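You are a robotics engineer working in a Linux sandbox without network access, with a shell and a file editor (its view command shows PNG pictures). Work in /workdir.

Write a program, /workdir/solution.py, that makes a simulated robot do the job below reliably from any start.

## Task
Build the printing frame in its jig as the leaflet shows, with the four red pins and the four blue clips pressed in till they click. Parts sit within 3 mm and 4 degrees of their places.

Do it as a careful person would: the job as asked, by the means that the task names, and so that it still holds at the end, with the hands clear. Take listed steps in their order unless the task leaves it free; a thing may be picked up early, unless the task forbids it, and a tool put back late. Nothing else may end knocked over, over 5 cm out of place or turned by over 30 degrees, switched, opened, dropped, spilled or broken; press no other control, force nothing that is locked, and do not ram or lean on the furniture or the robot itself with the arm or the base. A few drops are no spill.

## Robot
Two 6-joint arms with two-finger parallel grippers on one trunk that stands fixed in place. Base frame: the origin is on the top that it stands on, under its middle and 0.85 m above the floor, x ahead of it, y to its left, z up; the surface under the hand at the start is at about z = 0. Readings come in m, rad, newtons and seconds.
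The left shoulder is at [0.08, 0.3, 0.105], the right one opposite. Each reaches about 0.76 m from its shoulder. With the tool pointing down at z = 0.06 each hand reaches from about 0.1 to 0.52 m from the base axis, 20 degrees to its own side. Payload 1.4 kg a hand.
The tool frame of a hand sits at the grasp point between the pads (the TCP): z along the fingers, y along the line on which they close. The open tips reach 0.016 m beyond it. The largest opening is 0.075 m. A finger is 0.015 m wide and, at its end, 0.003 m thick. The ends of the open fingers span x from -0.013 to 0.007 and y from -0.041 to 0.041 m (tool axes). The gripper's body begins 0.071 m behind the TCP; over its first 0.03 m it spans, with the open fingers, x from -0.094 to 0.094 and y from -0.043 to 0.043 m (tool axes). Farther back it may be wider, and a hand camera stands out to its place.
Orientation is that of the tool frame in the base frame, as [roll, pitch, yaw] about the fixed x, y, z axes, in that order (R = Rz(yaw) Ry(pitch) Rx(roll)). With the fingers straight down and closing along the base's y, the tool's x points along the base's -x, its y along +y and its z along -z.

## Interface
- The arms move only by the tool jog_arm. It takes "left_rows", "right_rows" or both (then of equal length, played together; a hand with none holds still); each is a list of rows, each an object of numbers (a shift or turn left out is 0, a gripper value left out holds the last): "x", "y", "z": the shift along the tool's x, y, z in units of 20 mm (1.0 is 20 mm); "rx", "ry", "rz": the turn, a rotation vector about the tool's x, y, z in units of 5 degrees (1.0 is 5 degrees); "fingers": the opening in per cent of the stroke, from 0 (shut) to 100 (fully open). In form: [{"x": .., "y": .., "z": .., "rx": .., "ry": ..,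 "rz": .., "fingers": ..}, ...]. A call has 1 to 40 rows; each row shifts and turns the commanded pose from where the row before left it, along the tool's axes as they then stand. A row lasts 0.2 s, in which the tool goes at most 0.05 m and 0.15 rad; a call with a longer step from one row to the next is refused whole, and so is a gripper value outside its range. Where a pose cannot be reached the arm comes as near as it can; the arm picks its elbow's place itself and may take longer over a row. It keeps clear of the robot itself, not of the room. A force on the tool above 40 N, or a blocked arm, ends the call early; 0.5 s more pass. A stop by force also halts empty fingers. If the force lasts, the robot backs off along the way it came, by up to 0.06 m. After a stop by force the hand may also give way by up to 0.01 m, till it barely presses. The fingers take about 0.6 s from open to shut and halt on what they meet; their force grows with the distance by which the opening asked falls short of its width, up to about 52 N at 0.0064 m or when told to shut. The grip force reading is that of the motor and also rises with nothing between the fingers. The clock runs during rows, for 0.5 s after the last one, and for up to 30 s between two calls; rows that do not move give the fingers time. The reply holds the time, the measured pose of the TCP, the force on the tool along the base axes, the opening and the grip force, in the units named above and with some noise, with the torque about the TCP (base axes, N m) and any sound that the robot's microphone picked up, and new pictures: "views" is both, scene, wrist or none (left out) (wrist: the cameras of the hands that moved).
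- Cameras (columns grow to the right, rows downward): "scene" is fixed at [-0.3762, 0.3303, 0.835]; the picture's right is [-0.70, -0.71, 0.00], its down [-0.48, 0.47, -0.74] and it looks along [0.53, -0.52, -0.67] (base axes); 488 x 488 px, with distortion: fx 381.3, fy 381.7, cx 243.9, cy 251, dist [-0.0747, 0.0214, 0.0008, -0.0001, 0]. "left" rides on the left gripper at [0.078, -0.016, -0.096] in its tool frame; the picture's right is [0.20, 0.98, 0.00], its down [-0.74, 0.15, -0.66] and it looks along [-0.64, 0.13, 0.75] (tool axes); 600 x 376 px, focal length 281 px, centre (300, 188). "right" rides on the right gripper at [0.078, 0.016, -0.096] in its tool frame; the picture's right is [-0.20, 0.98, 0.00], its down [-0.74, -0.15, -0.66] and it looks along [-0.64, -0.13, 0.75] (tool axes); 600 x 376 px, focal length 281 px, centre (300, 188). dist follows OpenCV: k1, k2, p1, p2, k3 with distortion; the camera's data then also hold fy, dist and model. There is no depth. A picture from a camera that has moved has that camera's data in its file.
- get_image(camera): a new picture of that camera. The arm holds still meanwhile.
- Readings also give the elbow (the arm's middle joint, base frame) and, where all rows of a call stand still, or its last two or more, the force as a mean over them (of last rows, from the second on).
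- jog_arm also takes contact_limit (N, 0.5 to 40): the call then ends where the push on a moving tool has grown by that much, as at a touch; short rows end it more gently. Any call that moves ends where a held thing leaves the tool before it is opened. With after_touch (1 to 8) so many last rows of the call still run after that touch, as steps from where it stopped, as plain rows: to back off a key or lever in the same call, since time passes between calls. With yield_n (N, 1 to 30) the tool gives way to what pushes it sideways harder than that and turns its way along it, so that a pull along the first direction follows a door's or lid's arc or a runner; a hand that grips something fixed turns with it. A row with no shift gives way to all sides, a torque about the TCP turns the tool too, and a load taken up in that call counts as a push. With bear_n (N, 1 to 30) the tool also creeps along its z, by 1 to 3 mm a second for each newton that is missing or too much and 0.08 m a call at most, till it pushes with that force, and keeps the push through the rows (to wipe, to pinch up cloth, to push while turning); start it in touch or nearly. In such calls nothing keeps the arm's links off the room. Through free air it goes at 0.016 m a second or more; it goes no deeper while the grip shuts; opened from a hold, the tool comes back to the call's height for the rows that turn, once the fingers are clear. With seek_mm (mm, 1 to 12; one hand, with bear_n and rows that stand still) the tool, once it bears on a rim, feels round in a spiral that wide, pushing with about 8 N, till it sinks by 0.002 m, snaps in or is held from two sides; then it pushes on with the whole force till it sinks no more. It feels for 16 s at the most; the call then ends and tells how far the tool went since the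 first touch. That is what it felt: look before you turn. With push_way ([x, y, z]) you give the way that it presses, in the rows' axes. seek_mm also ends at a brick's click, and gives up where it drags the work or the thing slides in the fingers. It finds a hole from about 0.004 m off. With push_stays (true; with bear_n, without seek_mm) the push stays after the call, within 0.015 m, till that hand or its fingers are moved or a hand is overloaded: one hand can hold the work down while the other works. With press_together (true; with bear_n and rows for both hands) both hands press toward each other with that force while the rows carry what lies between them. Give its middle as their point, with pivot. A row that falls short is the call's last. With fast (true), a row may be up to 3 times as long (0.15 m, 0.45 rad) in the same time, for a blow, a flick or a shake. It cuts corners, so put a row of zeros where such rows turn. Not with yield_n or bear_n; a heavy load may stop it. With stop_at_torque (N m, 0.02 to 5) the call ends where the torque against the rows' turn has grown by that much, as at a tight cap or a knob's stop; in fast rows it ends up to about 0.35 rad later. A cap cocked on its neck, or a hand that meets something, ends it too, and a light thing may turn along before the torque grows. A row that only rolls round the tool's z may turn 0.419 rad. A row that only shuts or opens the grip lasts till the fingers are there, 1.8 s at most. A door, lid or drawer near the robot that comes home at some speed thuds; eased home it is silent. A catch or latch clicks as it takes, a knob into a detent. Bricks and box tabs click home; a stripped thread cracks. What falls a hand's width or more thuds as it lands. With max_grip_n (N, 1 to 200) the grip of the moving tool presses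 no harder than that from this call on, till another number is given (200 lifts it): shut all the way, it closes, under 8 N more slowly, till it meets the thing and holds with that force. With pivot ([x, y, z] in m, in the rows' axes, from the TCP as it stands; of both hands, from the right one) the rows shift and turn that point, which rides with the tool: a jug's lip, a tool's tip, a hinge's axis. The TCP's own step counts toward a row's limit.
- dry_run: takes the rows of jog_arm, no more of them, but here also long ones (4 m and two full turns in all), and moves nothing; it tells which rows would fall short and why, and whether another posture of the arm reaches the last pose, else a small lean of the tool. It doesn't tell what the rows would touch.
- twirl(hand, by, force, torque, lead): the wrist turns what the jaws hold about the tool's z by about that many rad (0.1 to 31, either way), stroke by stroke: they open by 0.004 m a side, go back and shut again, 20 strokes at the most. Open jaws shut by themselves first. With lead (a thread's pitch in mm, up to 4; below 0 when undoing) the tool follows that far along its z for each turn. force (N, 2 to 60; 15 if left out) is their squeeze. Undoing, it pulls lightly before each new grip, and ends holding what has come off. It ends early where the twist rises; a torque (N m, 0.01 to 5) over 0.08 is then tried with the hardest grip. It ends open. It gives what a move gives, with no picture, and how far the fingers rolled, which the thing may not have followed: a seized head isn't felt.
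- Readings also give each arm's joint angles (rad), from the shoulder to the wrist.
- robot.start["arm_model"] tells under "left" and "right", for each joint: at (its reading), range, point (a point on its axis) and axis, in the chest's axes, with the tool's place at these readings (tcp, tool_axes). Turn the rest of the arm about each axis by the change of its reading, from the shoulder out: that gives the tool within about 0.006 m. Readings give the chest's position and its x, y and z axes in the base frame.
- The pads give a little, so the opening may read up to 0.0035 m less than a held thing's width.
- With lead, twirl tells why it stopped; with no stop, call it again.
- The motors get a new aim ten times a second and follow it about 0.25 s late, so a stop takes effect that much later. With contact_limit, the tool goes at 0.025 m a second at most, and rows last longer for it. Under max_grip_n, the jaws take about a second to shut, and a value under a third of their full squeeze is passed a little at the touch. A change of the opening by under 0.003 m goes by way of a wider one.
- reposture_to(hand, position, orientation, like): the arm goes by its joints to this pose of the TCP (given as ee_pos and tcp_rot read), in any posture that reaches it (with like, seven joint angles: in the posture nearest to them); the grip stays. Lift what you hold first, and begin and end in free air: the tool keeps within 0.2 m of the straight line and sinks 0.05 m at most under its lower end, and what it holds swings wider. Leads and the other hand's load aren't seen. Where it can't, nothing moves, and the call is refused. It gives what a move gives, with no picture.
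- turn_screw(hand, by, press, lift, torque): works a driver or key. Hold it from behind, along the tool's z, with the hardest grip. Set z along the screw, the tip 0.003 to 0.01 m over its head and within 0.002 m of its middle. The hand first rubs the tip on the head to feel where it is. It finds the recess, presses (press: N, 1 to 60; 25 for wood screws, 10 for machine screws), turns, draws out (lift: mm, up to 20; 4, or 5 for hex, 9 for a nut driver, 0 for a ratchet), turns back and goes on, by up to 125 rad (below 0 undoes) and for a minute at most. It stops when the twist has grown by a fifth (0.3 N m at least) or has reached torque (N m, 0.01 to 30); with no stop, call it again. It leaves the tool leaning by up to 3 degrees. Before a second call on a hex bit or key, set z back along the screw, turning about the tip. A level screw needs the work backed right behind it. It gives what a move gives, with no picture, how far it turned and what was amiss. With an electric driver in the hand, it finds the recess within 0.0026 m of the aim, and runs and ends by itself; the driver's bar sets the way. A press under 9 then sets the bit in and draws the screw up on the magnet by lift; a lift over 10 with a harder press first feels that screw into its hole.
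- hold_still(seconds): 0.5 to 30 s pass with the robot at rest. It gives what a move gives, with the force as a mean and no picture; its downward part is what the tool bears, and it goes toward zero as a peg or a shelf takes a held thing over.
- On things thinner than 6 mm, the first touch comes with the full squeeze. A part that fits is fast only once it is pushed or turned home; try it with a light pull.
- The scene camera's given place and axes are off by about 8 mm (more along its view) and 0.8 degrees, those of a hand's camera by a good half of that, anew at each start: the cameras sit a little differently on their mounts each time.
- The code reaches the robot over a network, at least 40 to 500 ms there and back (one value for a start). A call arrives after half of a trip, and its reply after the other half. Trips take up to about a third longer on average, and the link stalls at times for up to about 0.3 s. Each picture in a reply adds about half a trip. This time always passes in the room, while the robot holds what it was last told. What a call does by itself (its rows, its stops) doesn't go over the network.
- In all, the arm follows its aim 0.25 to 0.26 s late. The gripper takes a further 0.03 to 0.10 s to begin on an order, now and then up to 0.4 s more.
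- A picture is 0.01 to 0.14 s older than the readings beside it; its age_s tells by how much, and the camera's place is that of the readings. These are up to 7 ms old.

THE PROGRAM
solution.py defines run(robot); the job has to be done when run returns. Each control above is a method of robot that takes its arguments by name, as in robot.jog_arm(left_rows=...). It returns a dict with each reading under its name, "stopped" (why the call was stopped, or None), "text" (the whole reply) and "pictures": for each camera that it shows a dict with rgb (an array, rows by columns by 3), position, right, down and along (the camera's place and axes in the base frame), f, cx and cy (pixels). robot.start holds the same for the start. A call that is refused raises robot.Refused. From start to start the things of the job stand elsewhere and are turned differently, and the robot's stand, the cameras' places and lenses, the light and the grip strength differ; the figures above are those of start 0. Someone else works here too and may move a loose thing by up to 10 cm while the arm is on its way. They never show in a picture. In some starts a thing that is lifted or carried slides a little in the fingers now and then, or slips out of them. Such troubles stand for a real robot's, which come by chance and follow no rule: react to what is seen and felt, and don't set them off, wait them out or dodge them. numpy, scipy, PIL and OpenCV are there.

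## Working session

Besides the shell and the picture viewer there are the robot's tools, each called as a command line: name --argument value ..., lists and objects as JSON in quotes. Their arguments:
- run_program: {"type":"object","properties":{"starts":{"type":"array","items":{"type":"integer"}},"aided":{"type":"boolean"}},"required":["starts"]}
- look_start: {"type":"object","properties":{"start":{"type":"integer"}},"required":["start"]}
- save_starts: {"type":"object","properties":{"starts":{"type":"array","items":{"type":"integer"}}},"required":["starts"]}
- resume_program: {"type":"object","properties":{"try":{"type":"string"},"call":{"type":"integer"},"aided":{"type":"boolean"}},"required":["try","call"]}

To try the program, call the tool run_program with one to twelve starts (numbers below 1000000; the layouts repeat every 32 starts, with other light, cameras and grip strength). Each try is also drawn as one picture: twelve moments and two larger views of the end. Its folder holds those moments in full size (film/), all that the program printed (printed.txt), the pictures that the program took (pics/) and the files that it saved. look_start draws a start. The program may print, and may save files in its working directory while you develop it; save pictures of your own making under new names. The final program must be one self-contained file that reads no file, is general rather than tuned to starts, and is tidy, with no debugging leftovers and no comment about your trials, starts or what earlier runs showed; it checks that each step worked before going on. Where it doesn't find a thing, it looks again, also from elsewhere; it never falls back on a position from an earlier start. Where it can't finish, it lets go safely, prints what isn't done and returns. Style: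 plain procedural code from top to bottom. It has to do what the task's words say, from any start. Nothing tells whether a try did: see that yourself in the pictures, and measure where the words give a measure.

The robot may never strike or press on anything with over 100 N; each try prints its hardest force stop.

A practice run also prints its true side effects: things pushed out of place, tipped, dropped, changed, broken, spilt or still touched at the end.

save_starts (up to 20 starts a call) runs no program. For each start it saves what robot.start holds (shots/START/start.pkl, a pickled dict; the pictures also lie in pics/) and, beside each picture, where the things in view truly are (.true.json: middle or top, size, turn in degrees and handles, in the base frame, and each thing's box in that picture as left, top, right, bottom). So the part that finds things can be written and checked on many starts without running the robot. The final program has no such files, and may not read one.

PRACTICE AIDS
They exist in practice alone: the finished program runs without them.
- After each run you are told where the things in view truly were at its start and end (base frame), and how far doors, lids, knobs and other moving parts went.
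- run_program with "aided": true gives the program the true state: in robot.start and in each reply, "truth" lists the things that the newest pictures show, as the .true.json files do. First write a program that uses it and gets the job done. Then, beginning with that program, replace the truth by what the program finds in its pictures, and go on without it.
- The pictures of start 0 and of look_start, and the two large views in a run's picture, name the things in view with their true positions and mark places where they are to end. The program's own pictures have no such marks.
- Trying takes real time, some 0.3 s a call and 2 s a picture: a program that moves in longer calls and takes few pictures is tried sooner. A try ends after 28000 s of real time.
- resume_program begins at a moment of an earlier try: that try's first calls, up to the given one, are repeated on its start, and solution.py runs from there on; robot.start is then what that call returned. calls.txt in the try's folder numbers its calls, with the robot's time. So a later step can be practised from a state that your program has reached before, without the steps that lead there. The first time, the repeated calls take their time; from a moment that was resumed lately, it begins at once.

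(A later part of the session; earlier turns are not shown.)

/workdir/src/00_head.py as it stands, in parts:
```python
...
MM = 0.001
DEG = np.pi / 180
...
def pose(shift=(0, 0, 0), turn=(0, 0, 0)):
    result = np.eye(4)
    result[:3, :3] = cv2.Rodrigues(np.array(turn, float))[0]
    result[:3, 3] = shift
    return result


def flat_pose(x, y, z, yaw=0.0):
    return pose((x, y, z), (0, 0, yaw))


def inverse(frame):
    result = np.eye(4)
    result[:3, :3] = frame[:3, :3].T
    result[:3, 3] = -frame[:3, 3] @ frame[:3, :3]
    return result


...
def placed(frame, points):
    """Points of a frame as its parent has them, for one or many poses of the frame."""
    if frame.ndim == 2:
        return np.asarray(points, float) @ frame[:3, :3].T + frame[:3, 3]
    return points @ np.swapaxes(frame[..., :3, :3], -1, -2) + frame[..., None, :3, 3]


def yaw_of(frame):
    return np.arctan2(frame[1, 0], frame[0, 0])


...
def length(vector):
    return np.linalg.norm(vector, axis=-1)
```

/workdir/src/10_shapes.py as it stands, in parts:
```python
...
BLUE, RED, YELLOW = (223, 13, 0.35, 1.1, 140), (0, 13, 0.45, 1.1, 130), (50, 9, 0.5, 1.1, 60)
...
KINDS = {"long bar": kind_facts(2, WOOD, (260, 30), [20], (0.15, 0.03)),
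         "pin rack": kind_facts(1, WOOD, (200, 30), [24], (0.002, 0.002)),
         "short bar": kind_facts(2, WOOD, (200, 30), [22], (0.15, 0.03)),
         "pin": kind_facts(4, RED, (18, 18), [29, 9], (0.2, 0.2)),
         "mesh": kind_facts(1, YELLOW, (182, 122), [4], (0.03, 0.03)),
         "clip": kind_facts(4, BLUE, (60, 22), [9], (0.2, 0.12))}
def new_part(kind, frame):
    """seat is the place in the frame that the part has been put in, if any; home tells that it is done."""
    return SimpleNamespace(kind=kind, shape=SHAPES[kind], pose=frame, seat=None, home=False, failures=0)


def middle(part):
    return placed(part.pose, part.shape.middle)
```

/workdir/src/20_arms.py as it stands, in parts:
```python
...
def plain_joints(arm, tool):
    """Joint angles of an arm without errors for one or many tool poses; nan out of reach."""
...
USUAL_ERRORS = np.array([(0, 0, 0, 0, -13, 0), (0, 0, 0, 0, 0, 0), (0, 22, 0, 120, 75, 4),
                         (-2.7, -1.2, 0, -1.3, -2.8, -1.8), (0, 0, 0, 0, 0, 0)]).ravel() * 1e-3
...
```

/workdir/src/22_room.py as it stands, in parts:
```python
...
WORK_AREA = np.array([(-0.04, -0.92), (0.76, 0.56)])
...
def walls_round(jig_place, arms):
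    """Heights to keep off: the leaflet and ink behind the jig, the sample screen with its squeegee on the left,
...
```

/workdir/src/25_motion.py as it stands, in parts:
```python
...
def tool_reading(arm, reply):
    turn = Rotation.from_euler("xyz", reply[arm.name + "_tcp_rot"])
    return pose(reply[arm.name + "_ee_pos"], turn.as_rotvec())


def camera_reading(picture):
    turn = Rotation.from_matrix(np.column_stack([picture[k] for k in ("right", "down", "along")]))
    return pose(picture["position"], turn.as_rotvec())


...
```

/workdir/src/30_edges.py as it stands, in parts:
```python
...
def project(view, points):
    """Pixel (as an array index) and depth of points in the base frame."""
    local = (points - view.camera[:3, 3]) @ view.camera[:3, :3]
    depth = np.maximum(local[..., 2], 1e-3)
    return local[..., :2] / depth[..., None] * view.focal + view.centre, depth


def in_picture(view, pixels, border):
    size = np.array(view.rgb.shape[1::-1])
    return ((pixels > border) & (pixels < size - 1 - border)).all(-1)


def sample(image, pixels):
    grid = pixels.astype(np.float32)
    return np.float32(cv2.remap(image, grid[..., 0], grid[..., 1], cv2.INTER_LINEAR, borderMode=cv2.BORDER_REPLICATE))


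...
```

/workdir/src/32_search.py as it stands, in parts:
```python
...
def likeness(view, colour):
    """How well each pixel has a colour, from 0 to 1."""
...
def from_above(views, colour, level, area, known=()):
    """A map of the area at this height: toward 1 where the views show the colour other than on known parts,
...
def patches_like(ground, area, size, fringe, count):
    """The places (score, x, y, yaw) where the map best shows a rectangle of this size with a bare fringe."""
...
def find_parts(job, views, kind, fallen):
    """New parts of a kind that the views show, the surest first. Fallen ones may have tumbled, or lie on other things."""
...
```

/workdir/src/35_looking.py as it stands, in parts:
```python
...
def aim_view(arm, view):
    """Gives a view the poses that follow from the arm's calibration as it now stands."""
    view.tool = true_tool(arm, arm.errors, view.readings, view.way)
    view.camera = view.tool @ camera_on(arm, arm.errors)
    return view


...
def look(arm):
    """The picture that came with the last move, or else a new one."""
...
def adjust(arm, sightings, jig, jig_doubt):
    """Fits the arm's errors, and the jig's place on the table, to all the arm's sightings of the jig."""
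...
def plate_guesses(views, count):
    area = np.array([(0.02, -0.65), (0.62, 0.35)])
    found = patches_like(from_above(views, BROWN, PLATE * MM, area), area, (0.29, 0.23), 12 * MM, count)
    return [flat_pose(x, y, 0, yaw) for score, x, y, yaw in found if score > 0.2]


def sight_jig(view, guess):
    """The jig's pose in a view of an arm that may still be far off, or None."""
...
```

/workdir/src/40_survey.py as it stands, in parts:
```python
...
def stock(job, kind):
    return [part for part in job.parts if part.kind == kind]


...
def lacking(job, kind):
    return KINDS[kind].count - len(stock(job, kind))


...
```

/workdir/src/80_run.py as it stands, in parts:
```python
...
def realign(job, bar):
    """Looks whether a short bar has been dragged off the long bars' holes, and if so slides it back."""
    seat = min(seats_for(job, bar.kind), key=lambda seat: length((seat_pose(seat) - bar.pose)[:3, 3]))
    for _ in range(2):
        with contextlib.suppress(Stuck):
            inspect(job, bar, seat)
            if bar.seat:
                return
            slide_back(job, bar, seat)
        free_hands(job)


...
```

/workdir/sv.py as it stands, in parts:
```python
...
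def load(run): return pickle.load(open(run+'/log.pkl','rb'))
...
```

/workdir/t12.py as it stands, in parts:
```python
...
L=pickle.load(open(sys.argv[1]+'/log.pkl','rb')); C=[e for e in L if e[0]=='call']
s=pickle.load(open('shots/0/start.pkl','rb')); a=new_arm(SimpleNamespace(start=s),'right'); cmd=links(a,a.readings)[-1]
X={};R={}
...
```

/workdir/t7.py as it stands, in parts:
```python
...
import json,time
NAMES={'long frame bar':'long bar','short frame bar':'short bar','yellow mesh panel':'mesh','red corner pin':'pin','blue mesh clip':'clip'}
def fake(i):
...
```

View /workdir/v/a.png

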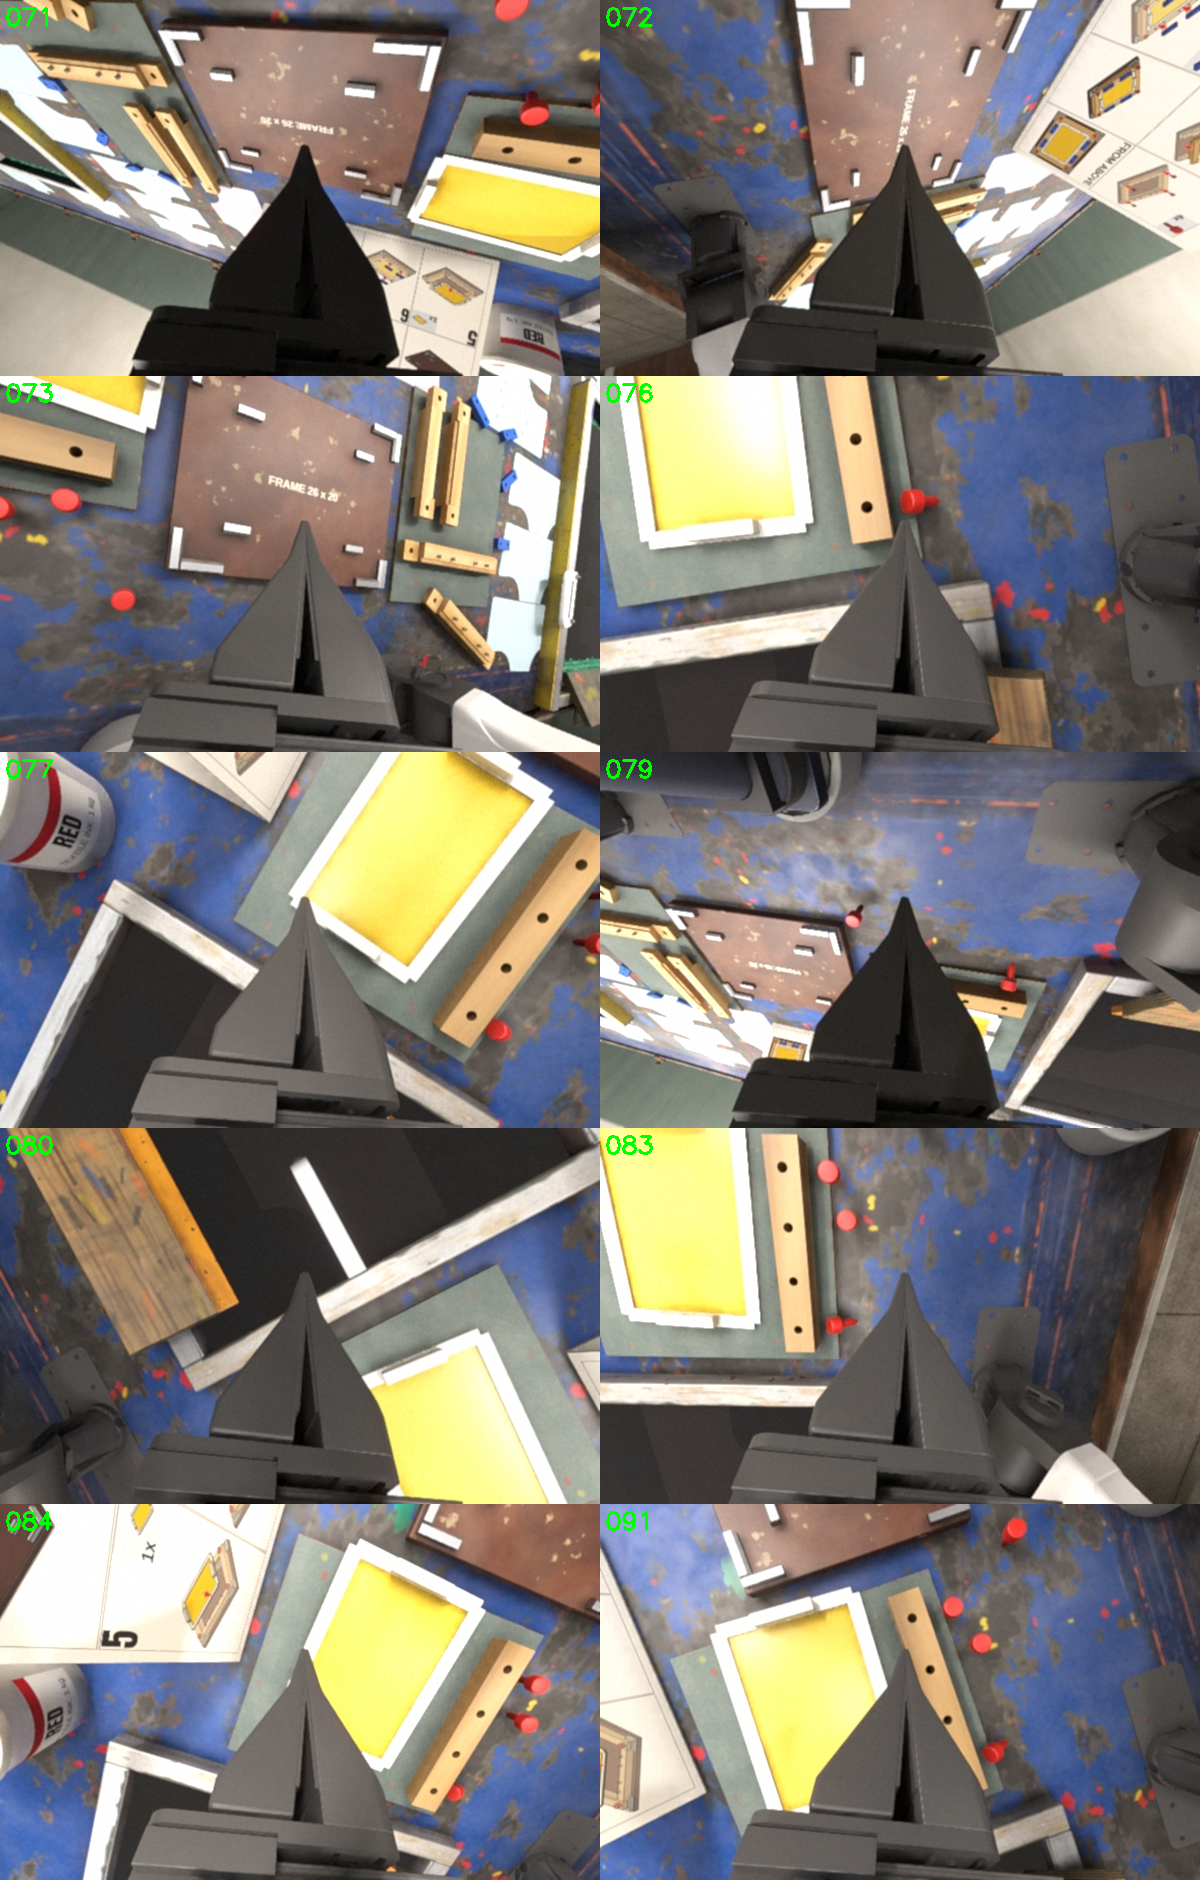

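```bash
cd /workdir; cat t44.py; cat runs/037_start269/pics/000_left.json; ls runs | tail -60 | tr '\n' ' '; cat runs/037_start269/printed.txt; sed -n 1,200p src/20_arms.py
```

```text
from sv import *
import sv
_s=open('devrun.py').read(); exec(_s[:_s.index('def wrap')])
import time
for r,ck,kind,k in [a.split(',') for a in sys.argv[1:]]:
    run=glob.glob('runs/035_start'+r)[0]; L=load(run); job,_=unpack(run+'/ck_%s.pkl'%ck)
    ns=[e[1] for e in L if e[0]=='view' and e[1]>int(ck)][:int(k)]
    T=[t for e in L if e[0]=='call' and e[1]==ns[0] for t in e[4]['truth'] if kind in t['name'] and 'bar' in t['name']]
    print('==',r,[(t['centre'],t['yaw'],t['tilt']) for t in T])
    V=[view_of(run,L,n) for n in ns]
    for vs in [[v] for v in V]+[V[:2],V[1:3]]:
        t=time.time(); Q=[]
        f0=locate
        def locate(*a):
            s=f0(*a); Q.append(s and round(s.quality,2)); return s
        find_parts.__globals__['locate']=locate
        ps=find_parts(job,vs,kind+' bar',True)
        locate=find_parts.__globals__['locate']=f0
        print([v.n for v in vs],'%.0fs'%(time.time()-t),Q,[(mm(middle(p),0),round(yaw_of(p.pose)/DEG),round(np.arctan2(*p.pose[2,1:3])/DEG)) for p in ps],flush=True)
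{"position": [0.3221, 0.2782, 0.2215], "right": [-0.2125, 0.977, -0.0223], "down": [0.7333, 0.1745, 0.6573], "along": [0.6459, 0.1233, -0.7533], "f": 280.9, "cx": 300.0, "cy": 188.0, "age_s": 0.111}029_start75 029_start76 029_start78 029_start79 030_start162 030_start163 030_start165 030_start166 030_start173 030_start177 030_start179 030_start180 032_start192 032_start193 032_start196 032_start200 032_start208 032_start213 032_start214 032_start216 033_start195 033_start212 033_start217 033_start219 033_start220 033_start221 033_start222 033_start223 034_start224 034_start225 034_start226 034_start227 034_start228 034_start229 034_start230 034_start231 035_start228 035_start232 035_start233 035_start234 035_start235 035_start236 035_start238 035_start239 036_start240 036_start241 036_start242 036_start243 036_start244 036_start245 036_start246 036_start247 037_start248 037_start249 037_start259 037_start261 037_start269 037_start273 037_start275 037_start276 Gave up: no loose mesh was found
Not done: 1 x mesh not fitted, 4 x clip not fitted
# ---------------------------------------------------------------- the arms' geometry

# The elbow is kept more bent than it has to be, as a nearly straight arm follows its aims badly.
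JOINT_RANGE = np.array([(-2.5, -1.5, 0.51, -1.52, 0.3, -2.045), (2.5, 2.0, 3.0, 1.52, 2.84, 2.045)])
JOINT_AXES = np.array([(0, 0, 1), (0, 1, 0), (0, 1, 0), (0, 1, 0), (-1, 0, 0), (0, 0, 1)])
FOOT, SHOULDER, UPPER_ARM, FOREARM = (0.06, 0.3), (0.02, 0, 0.105), 0.264, (-0.06, 0, 0.245)
WRIST, TCP, HAND_WEIGHT_AT = 0.074, (0.044, 0, 0.1663), (-0.035, 0, -0.09)
HAND_BALLS = np.array([(-23, 0, -38, 93), (97, -23, -83, 38), (-32, 0, -71, 105)]) * MM


def links(arm, joints):
    """The frame of each joint and, last, of the tool, in an arm without errors, for one or many postures."""
    steps = np.tile(np.eye(4), (*joints.shape[:-1], 7, 1, 1))
    steps[..., :3, 3] = (FOOT[0], FOOT[1] * arm.side, 0), SHOULDER, (0, 0, UPPER_ARM), FOREARM, (0, 0, WRIST), (0, 0, 0), TCP
    turns = JOINT_AXES * (joints - (0, 0, 0, 0, np.pi / 2, 0))[..., None]
    steps[..., :6, :3, :3] = Rotation.from_rotvec(turns.reshape(-1, 3)).as_matrix().reshape(*joints.shape, 3, 3)
    return np.array(list(itertools.accumulate(np.moveaxis(steps, -3, 0), np.matmul)))


def jacobian(frames, point):
    axes = np.einsum("jab,jb->ja", frames[:6, :3, :3], JOINT_AXES)
    return np.vstack([np.cross(axes, point - frames[:6, :3, 3]).T, axes.T])


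def plain_joints(arm, tool):
    """Joint angles of an arm without errors for one or many tool poses; nan out of reach."""
    wrist = tool[..., :3, 3] - tool[..., :3, :3] @ TCP - (FOOT[0], FOOT[1] * arm.side, 0)
    swing = np.arctan2(wrist[..., 1], wrist[..., 0])
    cos, sin = np.cos(swing)[..., None], np.sin(swing)[..., None]
    outward, sideways = cos * tool[..., 0, :3] + sin * tool[..., 1, :3], cos * tool[..., 1, :3] - sin * tool[..., 0, :3]
    pitch = np.arctan2(outward[..., 2], tool[..., 2, 2]) % (2 * np.pi)
    out = length(wrist[..., :2]) - SHOULDER[0] - WRIST * np.sin(pitch)
    up = wrist[..., 2] - SHOULDER[2] - WRIST * np.cos(pitch)
    forearm = length(FOREARM)
    with np.errstate(invalid="ignore"):
        bend = np.arccos((out ** 2 + up ** 2 - UPPER_ARM ** 2 - forearm ** 2) / (2 * UPPER_ARM * forearm))
    shoulder = np.arctan2(out, up) - np.arctan2(forearm * np.sin(bend), UPPER_ARM + forearm * np.cos(bend))
    elbow = bend - np.arctan2(FOREARM[0], FOREARM[2])
    return np.stack([swing, shoulder, elbow, pitch - shoulder - elbow,
                     np.arccos(np.clip(-sideways[..., 2], -1, 1)),
                     np.arctan2(sideways[..., 0], sideways[..., 1])], axis=-1)


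# What the readings miss, as usual value and spread: the foot's pose, the joints' zeros, their sag
# per metre of the hand's lever, their play, and the camera's pose on its mount.
AT_FOOT, ZERO, SAG, PLAY, MOUNT = (slice(k, k + 6) for k in range(0, 30, 6))
USUAL_ERRORS = np.array([(0, 0, 0, 0, -13, 0), (0, 0, 0, 0, 0, 0), (0, 22, 0, 120, 75, 4),
                         (-2.7, -1.2, 0, -1.3, -2.8, -1.8), (0, 0, 0, 0, 0, 0)]).ravel() * 1e-3
ERROR_SPREAD = np.array([(14, 14, 3, 5, 6, 1), (12, 10, 10, 45, 45, 45), (0.1, 6, 12, 25, 20, 5),
                         (0.4, 0.4, 0.4, 0.4, 0.4, 0.4), (3, 3, 7, 5, 5, 5)]).ravel() * 1e-3


def levers(arm, angles):
    """The lever of the hand's weight about each joint."""
    frames = links(arm, angles)
    return -jacobian(frames, placed(frames[-1], HAND_WEIGHT_AT))[2]


def joint_errors(arm, errors, readings, way):
    """What the readings lack of the true angles; way tells how each joint last turned."""
    return errors[ZERO] + errors[SAG] * levers(arm, readings + errors[ZERO]) + errors[PLAY] * way


def foot_error(arm, errors):
    foot = pose((FOOT[0], FOOT[1] * arm.side, 0))
    return nudged(foot, errors[AT_FOOT]) @ inverse(foot)


def foot_of(arm):
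    return np.array([FOOT[0], FOOT[1] * arm.side, 0]) + arm.errors[AT_FOOT][:3]


def true_tool(arm, errors, readings, way):
    return foot_error(arm, errors) @ links(arm, readings + joint_errors(arm, errors, readings, way))[-1]


def tool_of(arm):
    return true_tool(arm, arm.errors, arm.readings, arm.way)


def angles_of(arm):
    return arm.readings + joint_errors(arm, arm.errors, arm.readings, arm.way)


def angles_for(arm, tool):
    return plain_joints(arm, inverse(foot_error(arm, arm.errors)) @ tool)


def tool_at(arm, angles):
    return foot_error(arm, arm.errors) @ links(arm, angles)[-1]


def joint_room(arm, angles):
    """How far the tightest joint is from the end of its range; below zero out of reach."""
    readings = angles - arm.errors[ZERO]
    room = np.minimum(readings - JOINT_RANGE[0], JOINT_RANGE[1] - readings).min(-1)
    return np.nan_to_num(room, nan=-1.0)


def body_room(arm, angles):
    """About how far the hand is from where the robot halts it before a foot, a shoulder or the trunk."""
    centres = placed(links(arm, np.nan_to_num(angles) - arm.errors[ZERO])[-1], HAND_BALLS[:, :3] * (1, arm.side, 1))
    x, y, z = np.moveaxis(centres, -1, 0)
    aside, shoulder_top = np.abs(np.abs(y) - FOOT[1]), np.where(y * arm.side > 0, 0.097, 0.4)
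    foot, shoulder = (length(np.clip(np.stack(beyond, -1), 0, None)) for beyond in (
        (np.abs(x - 0.049) - 0.013, aside - 0.08, z - 0.038), (np.abs(x - 0.056), aside, z - shoulder_top)))
    return (np.min([foot, shoulder - 0.032, np.hypot(x + 0.007, y) + 0.006], 0) - HAND_BALLS[:, 3]).min(-1)


# ---------------------------------------------------------------- the hand's shape

STROKE, TIP = 75 * MM, 15 * MM
FINGER = np.array([(15, -3, 7.7, 2.5), (-13, -22, 8.2, 6.5), (-50, -46, 8.5, 25), (-64, -50, 9, 25)])
HAND_BODY = [box(-94, 12, -45, 45, -170, -64), box(12, 94, -35, 35, -125, -78)]


def finger_parts(gap):
    """Corners of the fingers' convex pieces in the tool frame, from FINGER's cuts (z, x, x, thickness)."""
    cuts = [np.array([(x, y, z) for x in (near, far) for y in (0, thick)]) * MM + (0, gap / 2, 0)
            for z, far, near, thick in FINGER]
    return [np.vstack(pair) * (1, side, 1) for pair in zip(cuts, cuts[1:]) for side in (1, -1)]


def finger_cut(z):
    return [np.interp(-z, -FINGER[:, 0], column) for column in FINGER.T[1:]]


def finger_skin():
    """Points on the shut fingers, and the side toward which each opens."""
    points = []
    for z in np.r_[15:-13:-4, -13:-65:-10]:
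        far, near, thick = finger_cut(z)
        points += [(x, y, z) for x in np.linspace(far, near, 4) for y in (0, thick)]
    return np.vstack([points, np.multiply(points, (1, -1, 1))]) * MM, np.repeat([1, -1], len(points))


def body_skin(margin=6 * MM):
    points = []
    for low, high in HAND_BODY:
        grid = np.array(list(itertools.product(*map(np.linspace, low - margin, high + margin, (8, 7, 3)))))
        points.append(grid[~within(grid, [(low, high)]) & (grid[:, 2] > low[2]) | (grid[:, 2] > high[2])])
    return np.vstack(points)


(FINGER_SKIN, FINGER_SIDE), BODY_SKIN = finger_skin(), body_skin()


def hand_skin(gaps):
    """Points on the hand in the tool frame, for one or many openings."""
    sides = np.r_[FINGER_SIDE, np.zeros(len(BODY_SKIN))][:, None] * (0, 0.5, 0)
    return np.vstack([FINGER_SKIN, BODY_SKIN]) + np.multiply.outer(gaps, sides)


def lowest(frames, points):
    """Height of the lowest of these points, for one or many poses of their frame."""
    return (frames[..., 2, :3] @ points.T).min(-1) + frames[..., 2, 3]
```

```bash
cd /workdir
cat sv.py | head -40; ls shots | head -50 | tr '\n' ' '; ls shots/13/pics; python3 -c "
import json;d=json.load(open('shots/13/pics/000_scene.true.json'));print(str(d)[:900])"
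```

```text
# python3 sv.py run pic[,pic..] [scale] : overlays of the fits made in these pictures
from dbg import *
def load(run): return pickle.load(open(run+'/log.pkl','rb'))
def view_of(run,L,n,f=None):
    e=[e for e in L if e[0]=='view' and e[1]==n][0]; d=e[3]
    fs=sorted(glob.glob(run+'/pics/*.png'),key=lambda f:int(f.split('/')[-1].split('_')[0])); ns=[x[1] for x in L if x[0]=='call' and x[3].get('views')=='wrist']
    p=fs[ns.index(n)-len(ns)]
    v=SimpleNamespace(rgb=cv2.imread(p)[...,::-1].copy(),keyed={},slack=1.5,name=e[2],side=1 if e[2]=='left' else -1,n=n,**d)
    v.hand=[walls_of(q) for q in finger_parts(v.gap)+[box_corners(HAND_BODY[0])]]
    developed(v)
    if f: v.tool,v.camera=f['tool'],f['camera']
    return v
def oth(f): return [new_part(k,p) for k,p in f['others']]
def overlay(run,L,n,s=2,which='pose'):
    v=view_of(run,L,n); im=cv2.resize(u8(v),None,fx=s,fy=s,interpolation=cv2.INTER_CUBIC)
    for e in L:
        if e[0]=='fit' and e[1]==n:
            f=e[3]; v.tool,v.camera=f['tool'],f['camera']; p,nn,k,_=edges_of_pieces(v,SHAPES[f['kind']],f[which],oth(f))
            if not len(p): continue
            px,_=project(v,placed(f[which],p)); m,t,_=find_edges(v,px,nn,k,2)
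            for a,mm,tt in zip(px,m,t):
                c=(0,255,0) if tt>.5 and abs(mm)<.9 else (255,0,255) if tt>.5 else (255,255,0)
                cv2.circle(im,tuple(((a+.5)*s*16-8).astype(int)),18,c,-1,cv2.LINE_AA,4)
    cv2.putText(im,run[5:]+' '+str(n),(5,20),0,.6,(255,255,255)); return im
if __name__=='__main__':
    ims=[]; s=1.5; which='pose'; a=sys.argv[1:]
    if a[0][0]=='-': s=float(a[0][1:]); a=a[1:]
    if a[0]=='guess': which='guess'; a=a[1:]
    for run,ns in zip(a[::2],a[1::2]):
        run=glob.glob('runs/*'+run)[0]; L=load(run); ims+=[overlay(run,L,int(n),s,which) for n in ns.split(',')]
    sheet(ims,W=int(min(len(ims),max(1,1800//int(600*s)))*600*s))
0 1 10 11 12 13 14 15 16 17 18 19 2 20 21 22 23 24 25 26 27 28 29 3 30 31 4 5 6 7 8 9 000_left.json
000_left.png
000_left.true.json
000_right.json
000_right.png
000_right.true.json
000_scene.json
000_scene.png
000_scene.true.json
{'time_s': 0.0, 'things': [{'name': 'long frame bar', 'centre': [0.131, -0.514, 0.021], 'size': [0.26, 0.03, 0.032], 'yaw': 60.0, 'tilt': 4, 'foot_top_z': [0.0, 0.042], 'box': [318, 204, 402, 242]}, {'name': 'short frame bar', 'centre': [0.415, -0.355, 0.02], 'size': [0.2, 0.03, 0.024], 'yaw': -180.0, 'tilt': 0, 'foot_top_z': [0.008, 0.032], 'box': [211, 192, 277, 231]}, {'name': 'long frame bar', 'centre': [0.263, -0.46, 0.024], 'size': [0.26, 0.03, 0.032], 'yaw': 90.0, 'tilt': 0, 'foot_top_z': [0.008, 0.04], 'box': [280, 183, 337, 248]}, {'name': 'short frame bar', 'centre': [0.415, -0.419, 0.02], 'size': [0.2, 0.03, 0.024], 'yaw': 0.0, 'tilt': 0, 'foot_top_z': [0.008, 0.032], 'box': [224, 180, 289, 217]}, {'name': 'yellow mesh panel', 'centre': [0.405, 0.119, 0.016], 'size': [0.21, 0.15, 0.015], 'yaw': -93.0, 'tilt': 0, 'foot_top_z': [0.008, 0.023], 'box': [88, 297, 181, 385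]}, {'name
```

```bash
cd /workdir; cat dbg.py | head -30; cat > t46.py <<'E'
# offline replay of the survey of an unaided run
from dbg import *
import json,pickle,time
def pic(f):
    d=json.load(open(f[:-3]+'json')); d['rgb']=cv2.imread(f)[...,::-1].copy(); return d
S0=pickle.load(open('shots/0/start.pkl','rb'))
def replay(run,upto=110):
    fs=sorted(glob.glob(run+'/pics/*.png'),key=lambda f:int(f.split('/')[-1].split('_')[0]))
    job=SimpleNamespace(arms=[],jig=None,parts=[]); out=[]
    for name in ('right','left'):
        arm=SimpleNamespace(name=name,side=1 if name=='left' else -1,errors=USUAL_ERRORS.copy(),way=np.zeros(6),gap=0)
        arm.mount=inverse(tool_reading(arm,S0))@camera_reading(S0['pictures'][name]); job.arms.append(arm)
        V=[]; last=None
        for f in fs:
            n=int(f.split('/')[-1].split('_')[0])
            if name not in f.split('/')[-1] or n==0 or n>upto: continue
            arm.picture=pic(f); arm.readings=plain_joints(arm,camera_reading(arm.picture)@inverse(arm.mount))
            arm.way=np.zeros(6) if last is None else np.sign(arm.readings-last); last=arm.readings
            v=look(arm); v.n=n; V.append(v)
        if job.jig is None:
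            for k in range(len(V)):
                seen=next((s for g in plate_guesses(V[:k+1],2) if (s:=sight_jig(V[k],g))),None)
                if seen: break
            job.jig=job.work=new_part('jig',flat_pose(*seen.pose[:2,3],0,yaw_of(seen.pose)))
        sight=[]
        for v in V:
            aim_view(arm,v); seen=sight_jig(v,job.jig.pose)
            if seen:
                sight.append((v,inverse(v.camera)@seen.pose,seen.information)); adjust(arm,sight,job.jig,np.array([.05,.05,.2])*(name=='right'))
            if len(sight)==8: break
        out+=[aim_view(arm,v) for v in V]
    for arm in job.arms: arm.walls=walls_round(job.jig.pose[:2,3],job.arms)
    return job,out
if __name__=='__main__':
    for r in sys.argv[1:]:
        run=glob.glob('runs/*'+r)[0]; job,V=replay(run,86)
        pickle.dump((job.jig.pose,job.arms,V),open('/tmp/sv_%s.pkl'%r,'wb')); print(r,len(V),job.jig.pose[:2,3].round(3),flush=True)
E
time python3 t46.py 037_start269
```

```text
import glob,pickle,sys,cv2,numpy as np
np.set_printoptions(precision=4,suppress=True,linewidth=170)
for _f in sorted(glob.glob('/workdir/src/[0-8]*.py')): exec(compile(open(_f).read(),_f,'exec'))
def u8(v): return np.ascontiguousarray(np.clip(v.rgb[...,::-1],0,255).astype(np.uint8))
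def draw(view,items,others=(),s=3,crop=True,pad=25):
    im=cv2.resize(u8(view),None,fx=s,fy=s,interpolation=cv2.INTER_CUBIC); A=[]
    for shape,T in items:
        p,n,k,_=edges_of_pieces(view,shape,T,others)
        if not len(p): continue
        px,_=project(view,placed(T,p)); m,t,_=find_edges(view,px,n,k,2); A.append(px)
        for a,mm,tt in zip(px,m,t):
            c=(0,255,0) if tt>.5 and abs(mm)<.9 else (255,0,255) if tt>.5 else (255,255,0)
            cv2.circle(im,tuple(((a+.5)*s*16-8).astype(int)),20,c,-1,cv2.LINE_AA,4)
    if crop and A:
        A=np.vstack(A); lo=np.maximum(A.min(0)-pad,0).astype(int)*s; hi=(A.max(0)+pad).astype(int)*s; im=im[lo[1]:hi[1],lo[0]:hi[0]]
    return im
def sheet(ims,out='/workdir/v/a.png',W=1800):
    rows=[[]];w=0
    for i in ims:
        i=i[:,:W]
        if w+i.shape[1]>W: rows.append([]);w=0
        rows[-1].append(i);w+=i.shape[1]
    R=[]
    for r in rows:
        H=max(i.shape[0] for i in r); a=np.hstack([cv2.copyMakeBorder(i,0,H-i.shape[0],0,0,0) for i in r]); R.append(cv2.copyMakeBorder(a,0,2,0,W-a.shape[1],0))
    cv2.imwrite(out,np.vstack(R))
class Replay:
    class Refused(Exception): pass
    def __init__(s,run): s.log=pickle.load(open(run+'/log.pkl','rb')); s.start=s.log[0][2]; s.i=0
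    def jog_arm(s,**k):
037_start269 39 [ 0.331 -0.153]
real	0m10.510s
user	0m9.943s
sys	0m0.292s
```

```bash
cd /workdir; cat > t47.py <<'E'
from dbg import *
import json
def truth(r):
    n=int(r.split('start')[1])%32; T={}
    for f in glob.glob('shots/%d/pics/*.true.json'%n):
        for t in json.load(open(f))['things']: T[(t['name'],tuple(t['centre']))]=t
    return list(T.values())
def getjob(r):
    jig,arms,V=pickle.load(open('/tmp/sv_%s.pkl'%r,'rb'))
    j=new_part('jig',jig); return SimpleNamespace(arms=arms,jig=j,work=j,parts=[]),V
if __name__=='__main__':
  for r in sys.argv[1:]:
    job,V=getjob(r); m=[t for t in truth(r) if t['name']=='yellow mesh panel'][0]
    P=placed(flat_pose(*m['centre'][:2],.009,m['yaw']*DEG),[(x,y,0) for x in np.linspace(-.06,.06,9) for y in np.linspace(-.03,.03,5)])
    H=[]
    for v in V:
        px,d=project(v,P); ok=in_picture(v,px,2)&(d>.03)&(sample(v.unblocked,px[None])[0]>0)
        if ok.sum()>15:
            hsv=cv2.cvtColor(np.float32(v.rgb),cv2.COLOR_RGB2HSV); s=sample(hsv,px[None])[0][ok]; l=sample(likeness(v,YELLOW),px[None])[0][ok]
            if len(sys.argv)==2: print(v.n,np.percentile(s,[10,50,90],axis=0).T.round(2).ravel(),l.mean().round(2))
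            H.append(s)
    H=np.vstack(H)
    sc=patches_like(from_above(V,YELLOW,.008,WORK_AREA),WORK_AREA,KINDS['mesh'].patch,6*MM,3)
    print(r,np.percentile(H,[10,50,90],axis=0).T.round(2).ravel(),[np.round(s[:3],2).tolist() for s in sc],flush=True)
E
python3 t47.py 037_start269; (python3 t46.py 034_start224 034_start225 034_start226 034_start227 034_start228 034_start229 034_start230 034_start231 > o1.txt 2>&1 &) ; python3 t46.py 037_start248 037_start249 037_start259 037_start261 037_start273 037_start275 037_start276; sleep 10; cat o1.txt
```

```text
9 [ 60.9   63.52  65.89   0.46   0.48   0.51 244.83 249.77 253.97] 0.04
10 [ 58.12  59.79  62.11   0.59   0.61   0.62 239.34 240.   243.57] 0.37
12 [ 51.29  51.62  52.02   0.66   0.68   0.69 208.   210.07 213.34] 1.0
14 [ 51.73  53.2   54.43   0.64   0.67   0.69 233.65 235.   236.  ] 1.0
17 [ 49.35  54.77  57.2    0.64   0.66   0.7  212.88 238.97 239.57] 0.96
19 [ 65.02  65.58  65.85   0.45   0.47   0.51 253.56 255.   255.  ] 0.04
52 [ 54.18  58.97  62.4    0.56   0.59   0.67 241.05 242.   246.7 ] 0.52
62 [ 53.84  54.65  55.82   0.67   0.69   0.7  238.36 239.   239.26] 1.0
71 [ 59.64  62.39  64.14   0.58   0.6    0.63 235.   240.21 244.82] 0.1
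76 [ 69.54  87.45 180.74   0.05   0.12   0.31 253.5  254.59 255.  ] 0.0
77 [ 59.32  64.03  65.94   0.49   0.52   0.58 242.74 250.69 255.  ] 0.12
83 [ 65.26  66.    66.7    0.39   0.42   0.49 254.   254.9  255.  ] 0.0
84 [ 66.11  66.66  67.83   0.41   0.48   0.52 255.   255.   255.  ] 0.0
037_start269 [ 51.97  61.87  66.77   0.4    0.58   0.69 233.17 242.95 255.  ] [[0.21, 0.61, -0.92], [0.16, 0.43, 0.11], [0.15, -0.01, 0.5]]
037_start248 38 [ 0.303 -0.048]
037_start249 40 [ 0.301 -0.15 ]
037_start259 39 [ 0.308 -0.156]
037_start261 41 [ 0.312 -0.152]
037_start273 38 [ 0.251 -0.306]
037_start275 38 [ 0.259 -0.198]
037_start276 37 [ 0.269 -0.296]
034_start224 41 [ 0.323 -0.145]
034_start225 39 [ 0.301 -0.05 ]
034_start226 38 [ 0.318 -0.147]
034_start227 43 [ 0.307 -0.155]
034_start228 40 [ 0.314 -0.146]
034_start229 39 [ 0.311 -0.152]
034_start230 39 [ 0.313 -0.25 ]
```

```bash
cd /workdir; sleep 5; R=$(ls /tmp/sv_*.pkl | sed 's/.*sv_//;s/.pkl//'); python3 t47.py $R; cat > t48.py <<'E'
# colour-map scores of true parts, per kind, under gains
from t47 import *
import copy,os
NAMES={'long frame bar':'long bar','short frame bar':'short bar','yellow mesh panel':'mesh','red corner pin':'pin','blue mesh clip':'clip'}
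exec(os.environ.get('SET',''))
for r in sys.argv[1:]:
    job,V0=getjob(r); T=[t for t in truth(r) if t['name'] in NAMES]; out=[]
    for g in (1,1.25,.7):
        V=[copy.copy(v) for v in V0]
        for v in V: v.rgb=cv2.convertScaleAbs(v.rgb,alpha=g)
        row=[]
        for kind in ('long bar','short bar','mesh','pin','clip'):
            f=KINDS[kind]; sp=[]
            for lv in f.levels: sp+=patches_like(from_above(V,f.colour,.004+lv,WORK_AREA),WORK_AREA,f.patch,6*MM,2*f.count+4)
            sc=[max([s[0] for s in sp if np.hypot(s[1]-t['centre'][0],s[2]-t['centre'][1])<(.035 if kind in('pin','clip') else .06)],default=0) for t in T if NAMES[t['name']]==kind]
            row.append('%.2f'%min(sc))
        out.append(' '.join(row))
    print(r,' | '.join(out),flush=True)
E
set -- $R; python3 t48.py ${@:1:8} > o1.txt & python3 t48.py ${@:9} > o2.txt; wait; cat o1.txt o2.txt
```

```text
034_start224 [ 48.57  51.03  59.92   0.5    0.64   0.69 207.95 233.59 254.  ] [[0.64, 0.44, 0.15], [0.18, 0.63, -0.88], [0.17, 0.16, 0.54]]
034_start225 [ 46.    49.43  53.57   0.49   0.66   0.71 194.98 229.09 249.3 ] [[0.66, 0.42, 0.25], [0.16, 0.64, -0.06], [0.15, 0.42, 0.35]]
034_start226 [ 48.61  51.67  57.57   0.47   0.64   0.69 212.98 244.23 254.96] [[0.59, 0.42, 0.16], [0.17, 0.62, -0.91], [0.17, 0.06, 0.53]]
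034_start227 [ 49.4   52.31  60.75   0.49   0.65   0.7  193.15 225.05 238.17] [[0.67, 0.43, 0.14], [0.21, 0.04, -0.92], [0.21, 0.43, 0.24]]
034_start228 [ 49.01  51.09  56.28   0.42   0.65   0.69 211.01 233.94 255.  ] [[0.63, 0.43, 0.15], [0.17, 0.43, 0.04], [0.17, 0.66, -0.92]]
034_start229 [ 48.69  50.59  55.36   0.59   0.67   0.72 201.99 218.47 248.  ] [[0.85, 0.43, 0.16], [0.22, 0.43, 0.26], [0.21, 0.44, 0.05]]
034_start230 [ 47.39  55.78  63.88   0.17   0.59   0.71 219.6  234.19 250.47] [[0.48, 0.43, 0.05], [0.22, 0.06, 0.52], [0.15, 0.49, 0.5]]
034_start231 [ 51.18  55.64  67.27   0.34   0.6    0.69 207.36 222.82 254.  ] [[0.2, 0.43, 0.14], [0.17, 0.15, 0.55], [0.16, 0.66, -0.92]]
037_start248 [ 49.22  52.31  58.02   0.46   0.61   0.69 193.92 230.78 255.  ] [[0.58, 0.42, 0.25], [0.15, 0.42, 0.14], [0.15, 0.65, -0.05]]
037_start249 [ 48.16  50.19  53.62   0.56   0.68   0.71 188.81 212.94 243.21] [[0.84, 0.42, 0.14], [0.21, 0.41, 0.25], [0.2, 0.36, -0.92]]
037_start259 [ 47.54  52.6   58.26   0.46   0.64   0.71 193.11 214.03 238.64] [[0.56, 0.43, 0.14], [0.15, 0.36, -0.92], [0.14, 0.6, -0.92]]
037_start261 [ 47.85  49.3   56.23   0.51   0.67   0.69 225.03 238.02 255.  ] [[0.79, 0.43, 0.16], [0.25, 0.43, 0.26], [0.2, 0.6, -0.92]]
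037_start269 [ 51.97  61.87  66.77   0.4    0.58   0.69 233.17 242.95 255.  ] [[0.21, 0.61, -0.92], [0.16, 0.43, 0.11], [0.15, -0.01, 0.5]]
037_start273 [ 49.02  51.3   56.55   0.51   0.67   0.72 205.95 232.27 241.9 ] [[0.75, 0.37, -0.01], [0.21, 0.37, 0.5], [0.18, 0.26, -0.01]]
037_start275 [ 47.49  49.    51.84   0.53   0.68   0.72 188.06 217.92 232.24] [[0.85, 0.37, 0.1], [0.22, 0.38, -0.01], [0.18, 0.37, 0.2]]
037_start276 [ 50.28  53.69  61.8    0.54   0.62   0.69 199.87 239.86 249.94] [[0.7, 0.35, -0.03], [0.18, 0.34, 0.08], [0.17, 0.36, -0.13]]
034_start224 0.60 0.51 0.64 0.37 0.65 | 0.24 0.26 0.27 0.33 0.52 | 0.60 0.52 0.64 0.29 0.49
034_start225 0.61 0.57 0.66 0.68 0.66 | 0.48 0.00 0.28 0.62 0.67 | 0.62 0.58 0.66 0.52 0.48
034_start226 0.65 0.00 0.59 0.74 0.74 | 0.28 0.00 0.17 0.53 0.54 | 0.67 0.00 0.59 0.55 0.57
034_start227 0.59 0.00 0.67 0.57 0.68 | 0.47 0.00 0.31 0.51 0.72 | 0.60 0.00 0.67 0.44 0.49
034_start228 0.68 0.00 0.63 0.61 0.70 | 0.40 0.30 0.24 0.51 0.60 | 0.69 0.00 0.63 0.49 0.51
034_start229 0.76 0.69 0.85 0.58 0.67 | 0.69 0.45 0.48 0.64 0.71 | 0.76 0.69 0.85 0.42 0.47
034_start230 0.59 0.43 0.48 0.52 0.66 | 0.36 0.00 0.19 0.23 0.35 | 0.60 0.44 0.48 0.40 0.46
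034_start231 0.72 0.69 0.20 0.33 0.68 | 0.66 0.60 0.00 0.26 0.77 | 0.73 0.70 0.20 0.26 0.48
037_start248 0.47 0.51 0.58 0.50 0.71 | 0.43 0.39 0.22 0.32 0.79 | 0.48 0.52 0.58 0.39 0.50
037_start249 0.72 0.50 0.84 0.58 0.75 | 0.37 0.00 0.58 0.49 0.45 | 0.72 0.51 0.84 0.45 0.54
037_start259 0.67 0.43 0.56 0.55 0.54 | 0.52 0.00 0.23 0.52 0.65 | 0.68 0.44 0.56 0.41 0.39
037_start261 0.73 0.51 0.79 0.68 0.72 | 0.42 0.00 0.34 0.68 0.31 | 0.73 0.51 0.79 0.52 0.52
037_start269 0.49 0.41 0.16 0.70 0.71 | 0.29 0.28 0.00 0.55 0.70 | 0.49 0.41 0.16 0.54 0.52
037_start273 0.56 0.49 0.75 0.67 0.67 | 0.30 0.00 0.41 0.63 0.55 | 0.57 0.50 0.75 0.49 0.48
037_start275 0.63 0.53 0.85 0.53 0.66 | 0.54 0.36 0.66 0.51 0.72 | 0.64 0.56 0.85 0.41 0.46
037_start276 0.76 0.79 0.70 0.61 0.63 | 0.71 0.77 0.44 0.65 0.73 | 0.78 0.79 0.70 0.44 0.44
```

```bash
cd /workdir; cat > t49.py <<'E'
# find_parts on replayed surveys under gains
from t47 import *
import copy,os,time
NAMES={'long frame bar':'long bar','short frame bar':'short bar','yellow mesh panel':'mesh','red corner pin':'pin','blue mesh clip':'clip'}
import dbg
exec(os.environ.get('SET',''),dbg.__dict__)
for r in sys.argv[2:]:
    T=[t for t in truth(r) if t['name'] in NAMES]; out=[]
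    for g in map(float,sys.argv[1].split(',')):
        job,V=getjob(r); t0=time.time()
        for v in V: v.rgb=cv2.convertScaleAbs(v.rgb,alpha=g)
        for kind in KINDS: job.parts+=find_parts(job,V,kind,False)[:lacking(job,kind)]
        miss_=[NAMES[t['name']] for t in T if not any(p.kind==NAMES[t['name']] and length(middle(p)[:2]-t['centre'][:2])<.035 for p in job.parts)]
        false=[(p.kind,middle(p).round(2).tolist()) for p in job.parts if p.kind!='pin rack' and not any(p.kind==NAMES[t['name']] and length(middle(p)[:2]-t['centre'][:2])<.035 for t in T)]
        out.append('miss %s false %s rack %d %.0fs'%(miss_,false,len(stock(job,'pin rack')),time.time()-t0))
    print(r,' | '.join(out),flush=True)
E
R=$(ls /tmp/sv_*.pkl | sed 's/.*sv_//;s/.pkl//'); set -- $R
export SET='KINDS["mesh"].colour=(56,17,0.25,1.1,60); KINDS["pin"].colour=(0,13,0.37,1.1,130); KINDS["long bar"].colour=KINDS["short bar"].colour=(38,13,0.27,0.8,30)'
python3 t48.py ${@:1:8} > o1.txt & python3 t48.py ${@:9} > o2.txt; wait; cat o1.txt o2.txt
```

```text
034_start224 0.61 0.55 0.93 0.60 0.65 | 0.27 0.00 0.86 0.38 0.52 | 0.61 0.56 0.93 0.44 0.49
034_start225 0.64 0.65 0.92 0.69 0.66 | 0.50 0.00 0.87 0.70 0.67 | 0.66 0.66 0.92 0.52 0.48
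034_start226 0.65 0.46 0.89 0.74 0.74 | 0.35 0.00 0.78 0.70 0.54 | 0.66 0.46 0.89 0.55 0.57
034_start227 0.65 0.49 0.94 0.63 0.68 | 0.51 0.00 0.91 0.57 0.72 | 0.67 0.50 0.94 0.44 0.49
034_start228 0.69 0.39 0.94 0.62 0.70 | 0.45 0.32 0.85 0.59 0.60 | 0.70 0.00 0.94 0.50 0.51
034_start229 0.76 0.70 0.92 0.58 0.67 | 0.73 0.52 0.91 0.63 0.71 | 0.77 0.72 0.92 0.42 0.47
034_start230 0.64 0.46 0.83 0.64 0.66 | 0.41 0.00 0.72 0.48 0.35 | 0.65 0.47 0.82 0.46 0.46
034_start231 0.74 0.69 0.84 0.45 0.68 | 0.68 0.66 0.58 0.32 0.77 | 0.75 0.70 0.83 0.33 0.48
037_start248 0.49 0.58 0.93 0.62 0.71 | 0.45 0.44 0.82 0.44 0.79 | 0.50 0.59 0.92 0.45 0.50
037_start249 0.74 0.57 0.97 0.65 0.75 | 0.44 0.00 0.96 0.61 0.45 | 0.74 0.57 0.96 0.47 0.54
037_start259 0.70 0.00 0.91 0.59 0.54 | 0.54 0.00 0.86 0.57 0.65 | 0.72 0.00 0.91 0.44 0.39
037_start261 0.73 0.58 0.91 0.68 0.72 | 0.44 0.00 0.88 0.68 0.31 | 0.74 0.58 0.91 0.52 0.52
037_start269 0.52 0.42 0.86 0.74 0.71 | 0.32 0.29 0.72 0.68 0.70 | 0.52 0.42 0.87 0.57 0.52
037_start273 0.63 0.56 0.90 0.68 0.67 | 0.33 0.00 0.87 0.68 0.55 | 0.64 0.57 0.90 0.49 0.48
037_start275 0.65 0.57 0.94 0.58 0.66 | 0.60 0.38 0.93 0.57 0.72 | 0.66 0.61 0.94 0.44 0.46
037_start276 0.76 0.78 0.92 0.60 0.63 | 0.71 0.77 0.88 0.65 0.73 | 0.79 0.79 0.92 0.44 0.44
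```

```bash
cd /workdir; R=$(ls /tmp/sv_*.pkl | sed 's/.*sv_//;s/.pkl//'); set -- $R
export OMP_NUM_THREADS=1 OPENBLAS_NUM_THREADS=1
export SET='KINDS["mesh"].colour=(56,17,0.25,1.1,60); KINDS["pin"].colour=(0,13,0.37,1.1,130); KINDS["pin rack"].colour=KINDS["long bar"].colour=KINDS["short bar"].colour=(38,13,0.27,0.8,30)'
timeout 560 python3 t49.py 1,1.2 ${@:1:8} > o1.txt & timeout 560 python3 t49.py 1,1.2 ${@:9} > o2.txt; wait; cat o1.txt o2.txt
```

```text
034_start224 miss [] false [] rack 1 38s | miss [] false [] rack 1 32s
034_start225 miss [] false [('clip', [0.45, -0.43, 0.01])] rack 1 43s | miss [] false [('clip', [0.45, -0.43, 0.01])] rack 1 40s
034_start226 miss ['long bar'] false [] rack 1 37s | miss ['long bar', 'short bar', 'short bar'] false [] rack 1 37s
034_start227 miss [] false [] rack 1 32s | miss ['short bar'] false [] rack 1 34s
034_start228 miss [] false [] rack 1 37s | miss ['short bar'] false [] rack 1 35s
034_start229 miss [] false [] rack 1 39s | miss [] false [] rack 1 40s
034_start230 miss [] false [] rack 1 35s | miss [] false [] rack 1 28s
037_start248 miss [] false [] rack 1 41s | miss [] false [] rack 1 39s
037_start249 miss [] false [('clip', [0.42, -0.46, 0.01])] rack 1 34s | miss ['short bar'] false [('clip', [0.42, -0.46, 0.01])] rack 1 33s
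037_start259 miss [] false [] rack 1 29s | miss [] false [] rack 1 29s
037_start261 miss [] false [] rack 1 41s | miss ['short bar'] false [] rack 1 33s
037_start269 miss ['pin'] false [] rack 1 38s | miss ['pin'] false [] rack 1 32s
037_start273 miss [] false [] rack 1 28s | miss ['short bar'] false [] rack 1 28s
037_start275 miss [] false [] rack 1 39s | miss [] false [] rack 1 47s
037_start276 miss [] false [] rack 1 30s | miss [] false [] rack 1 31s
```

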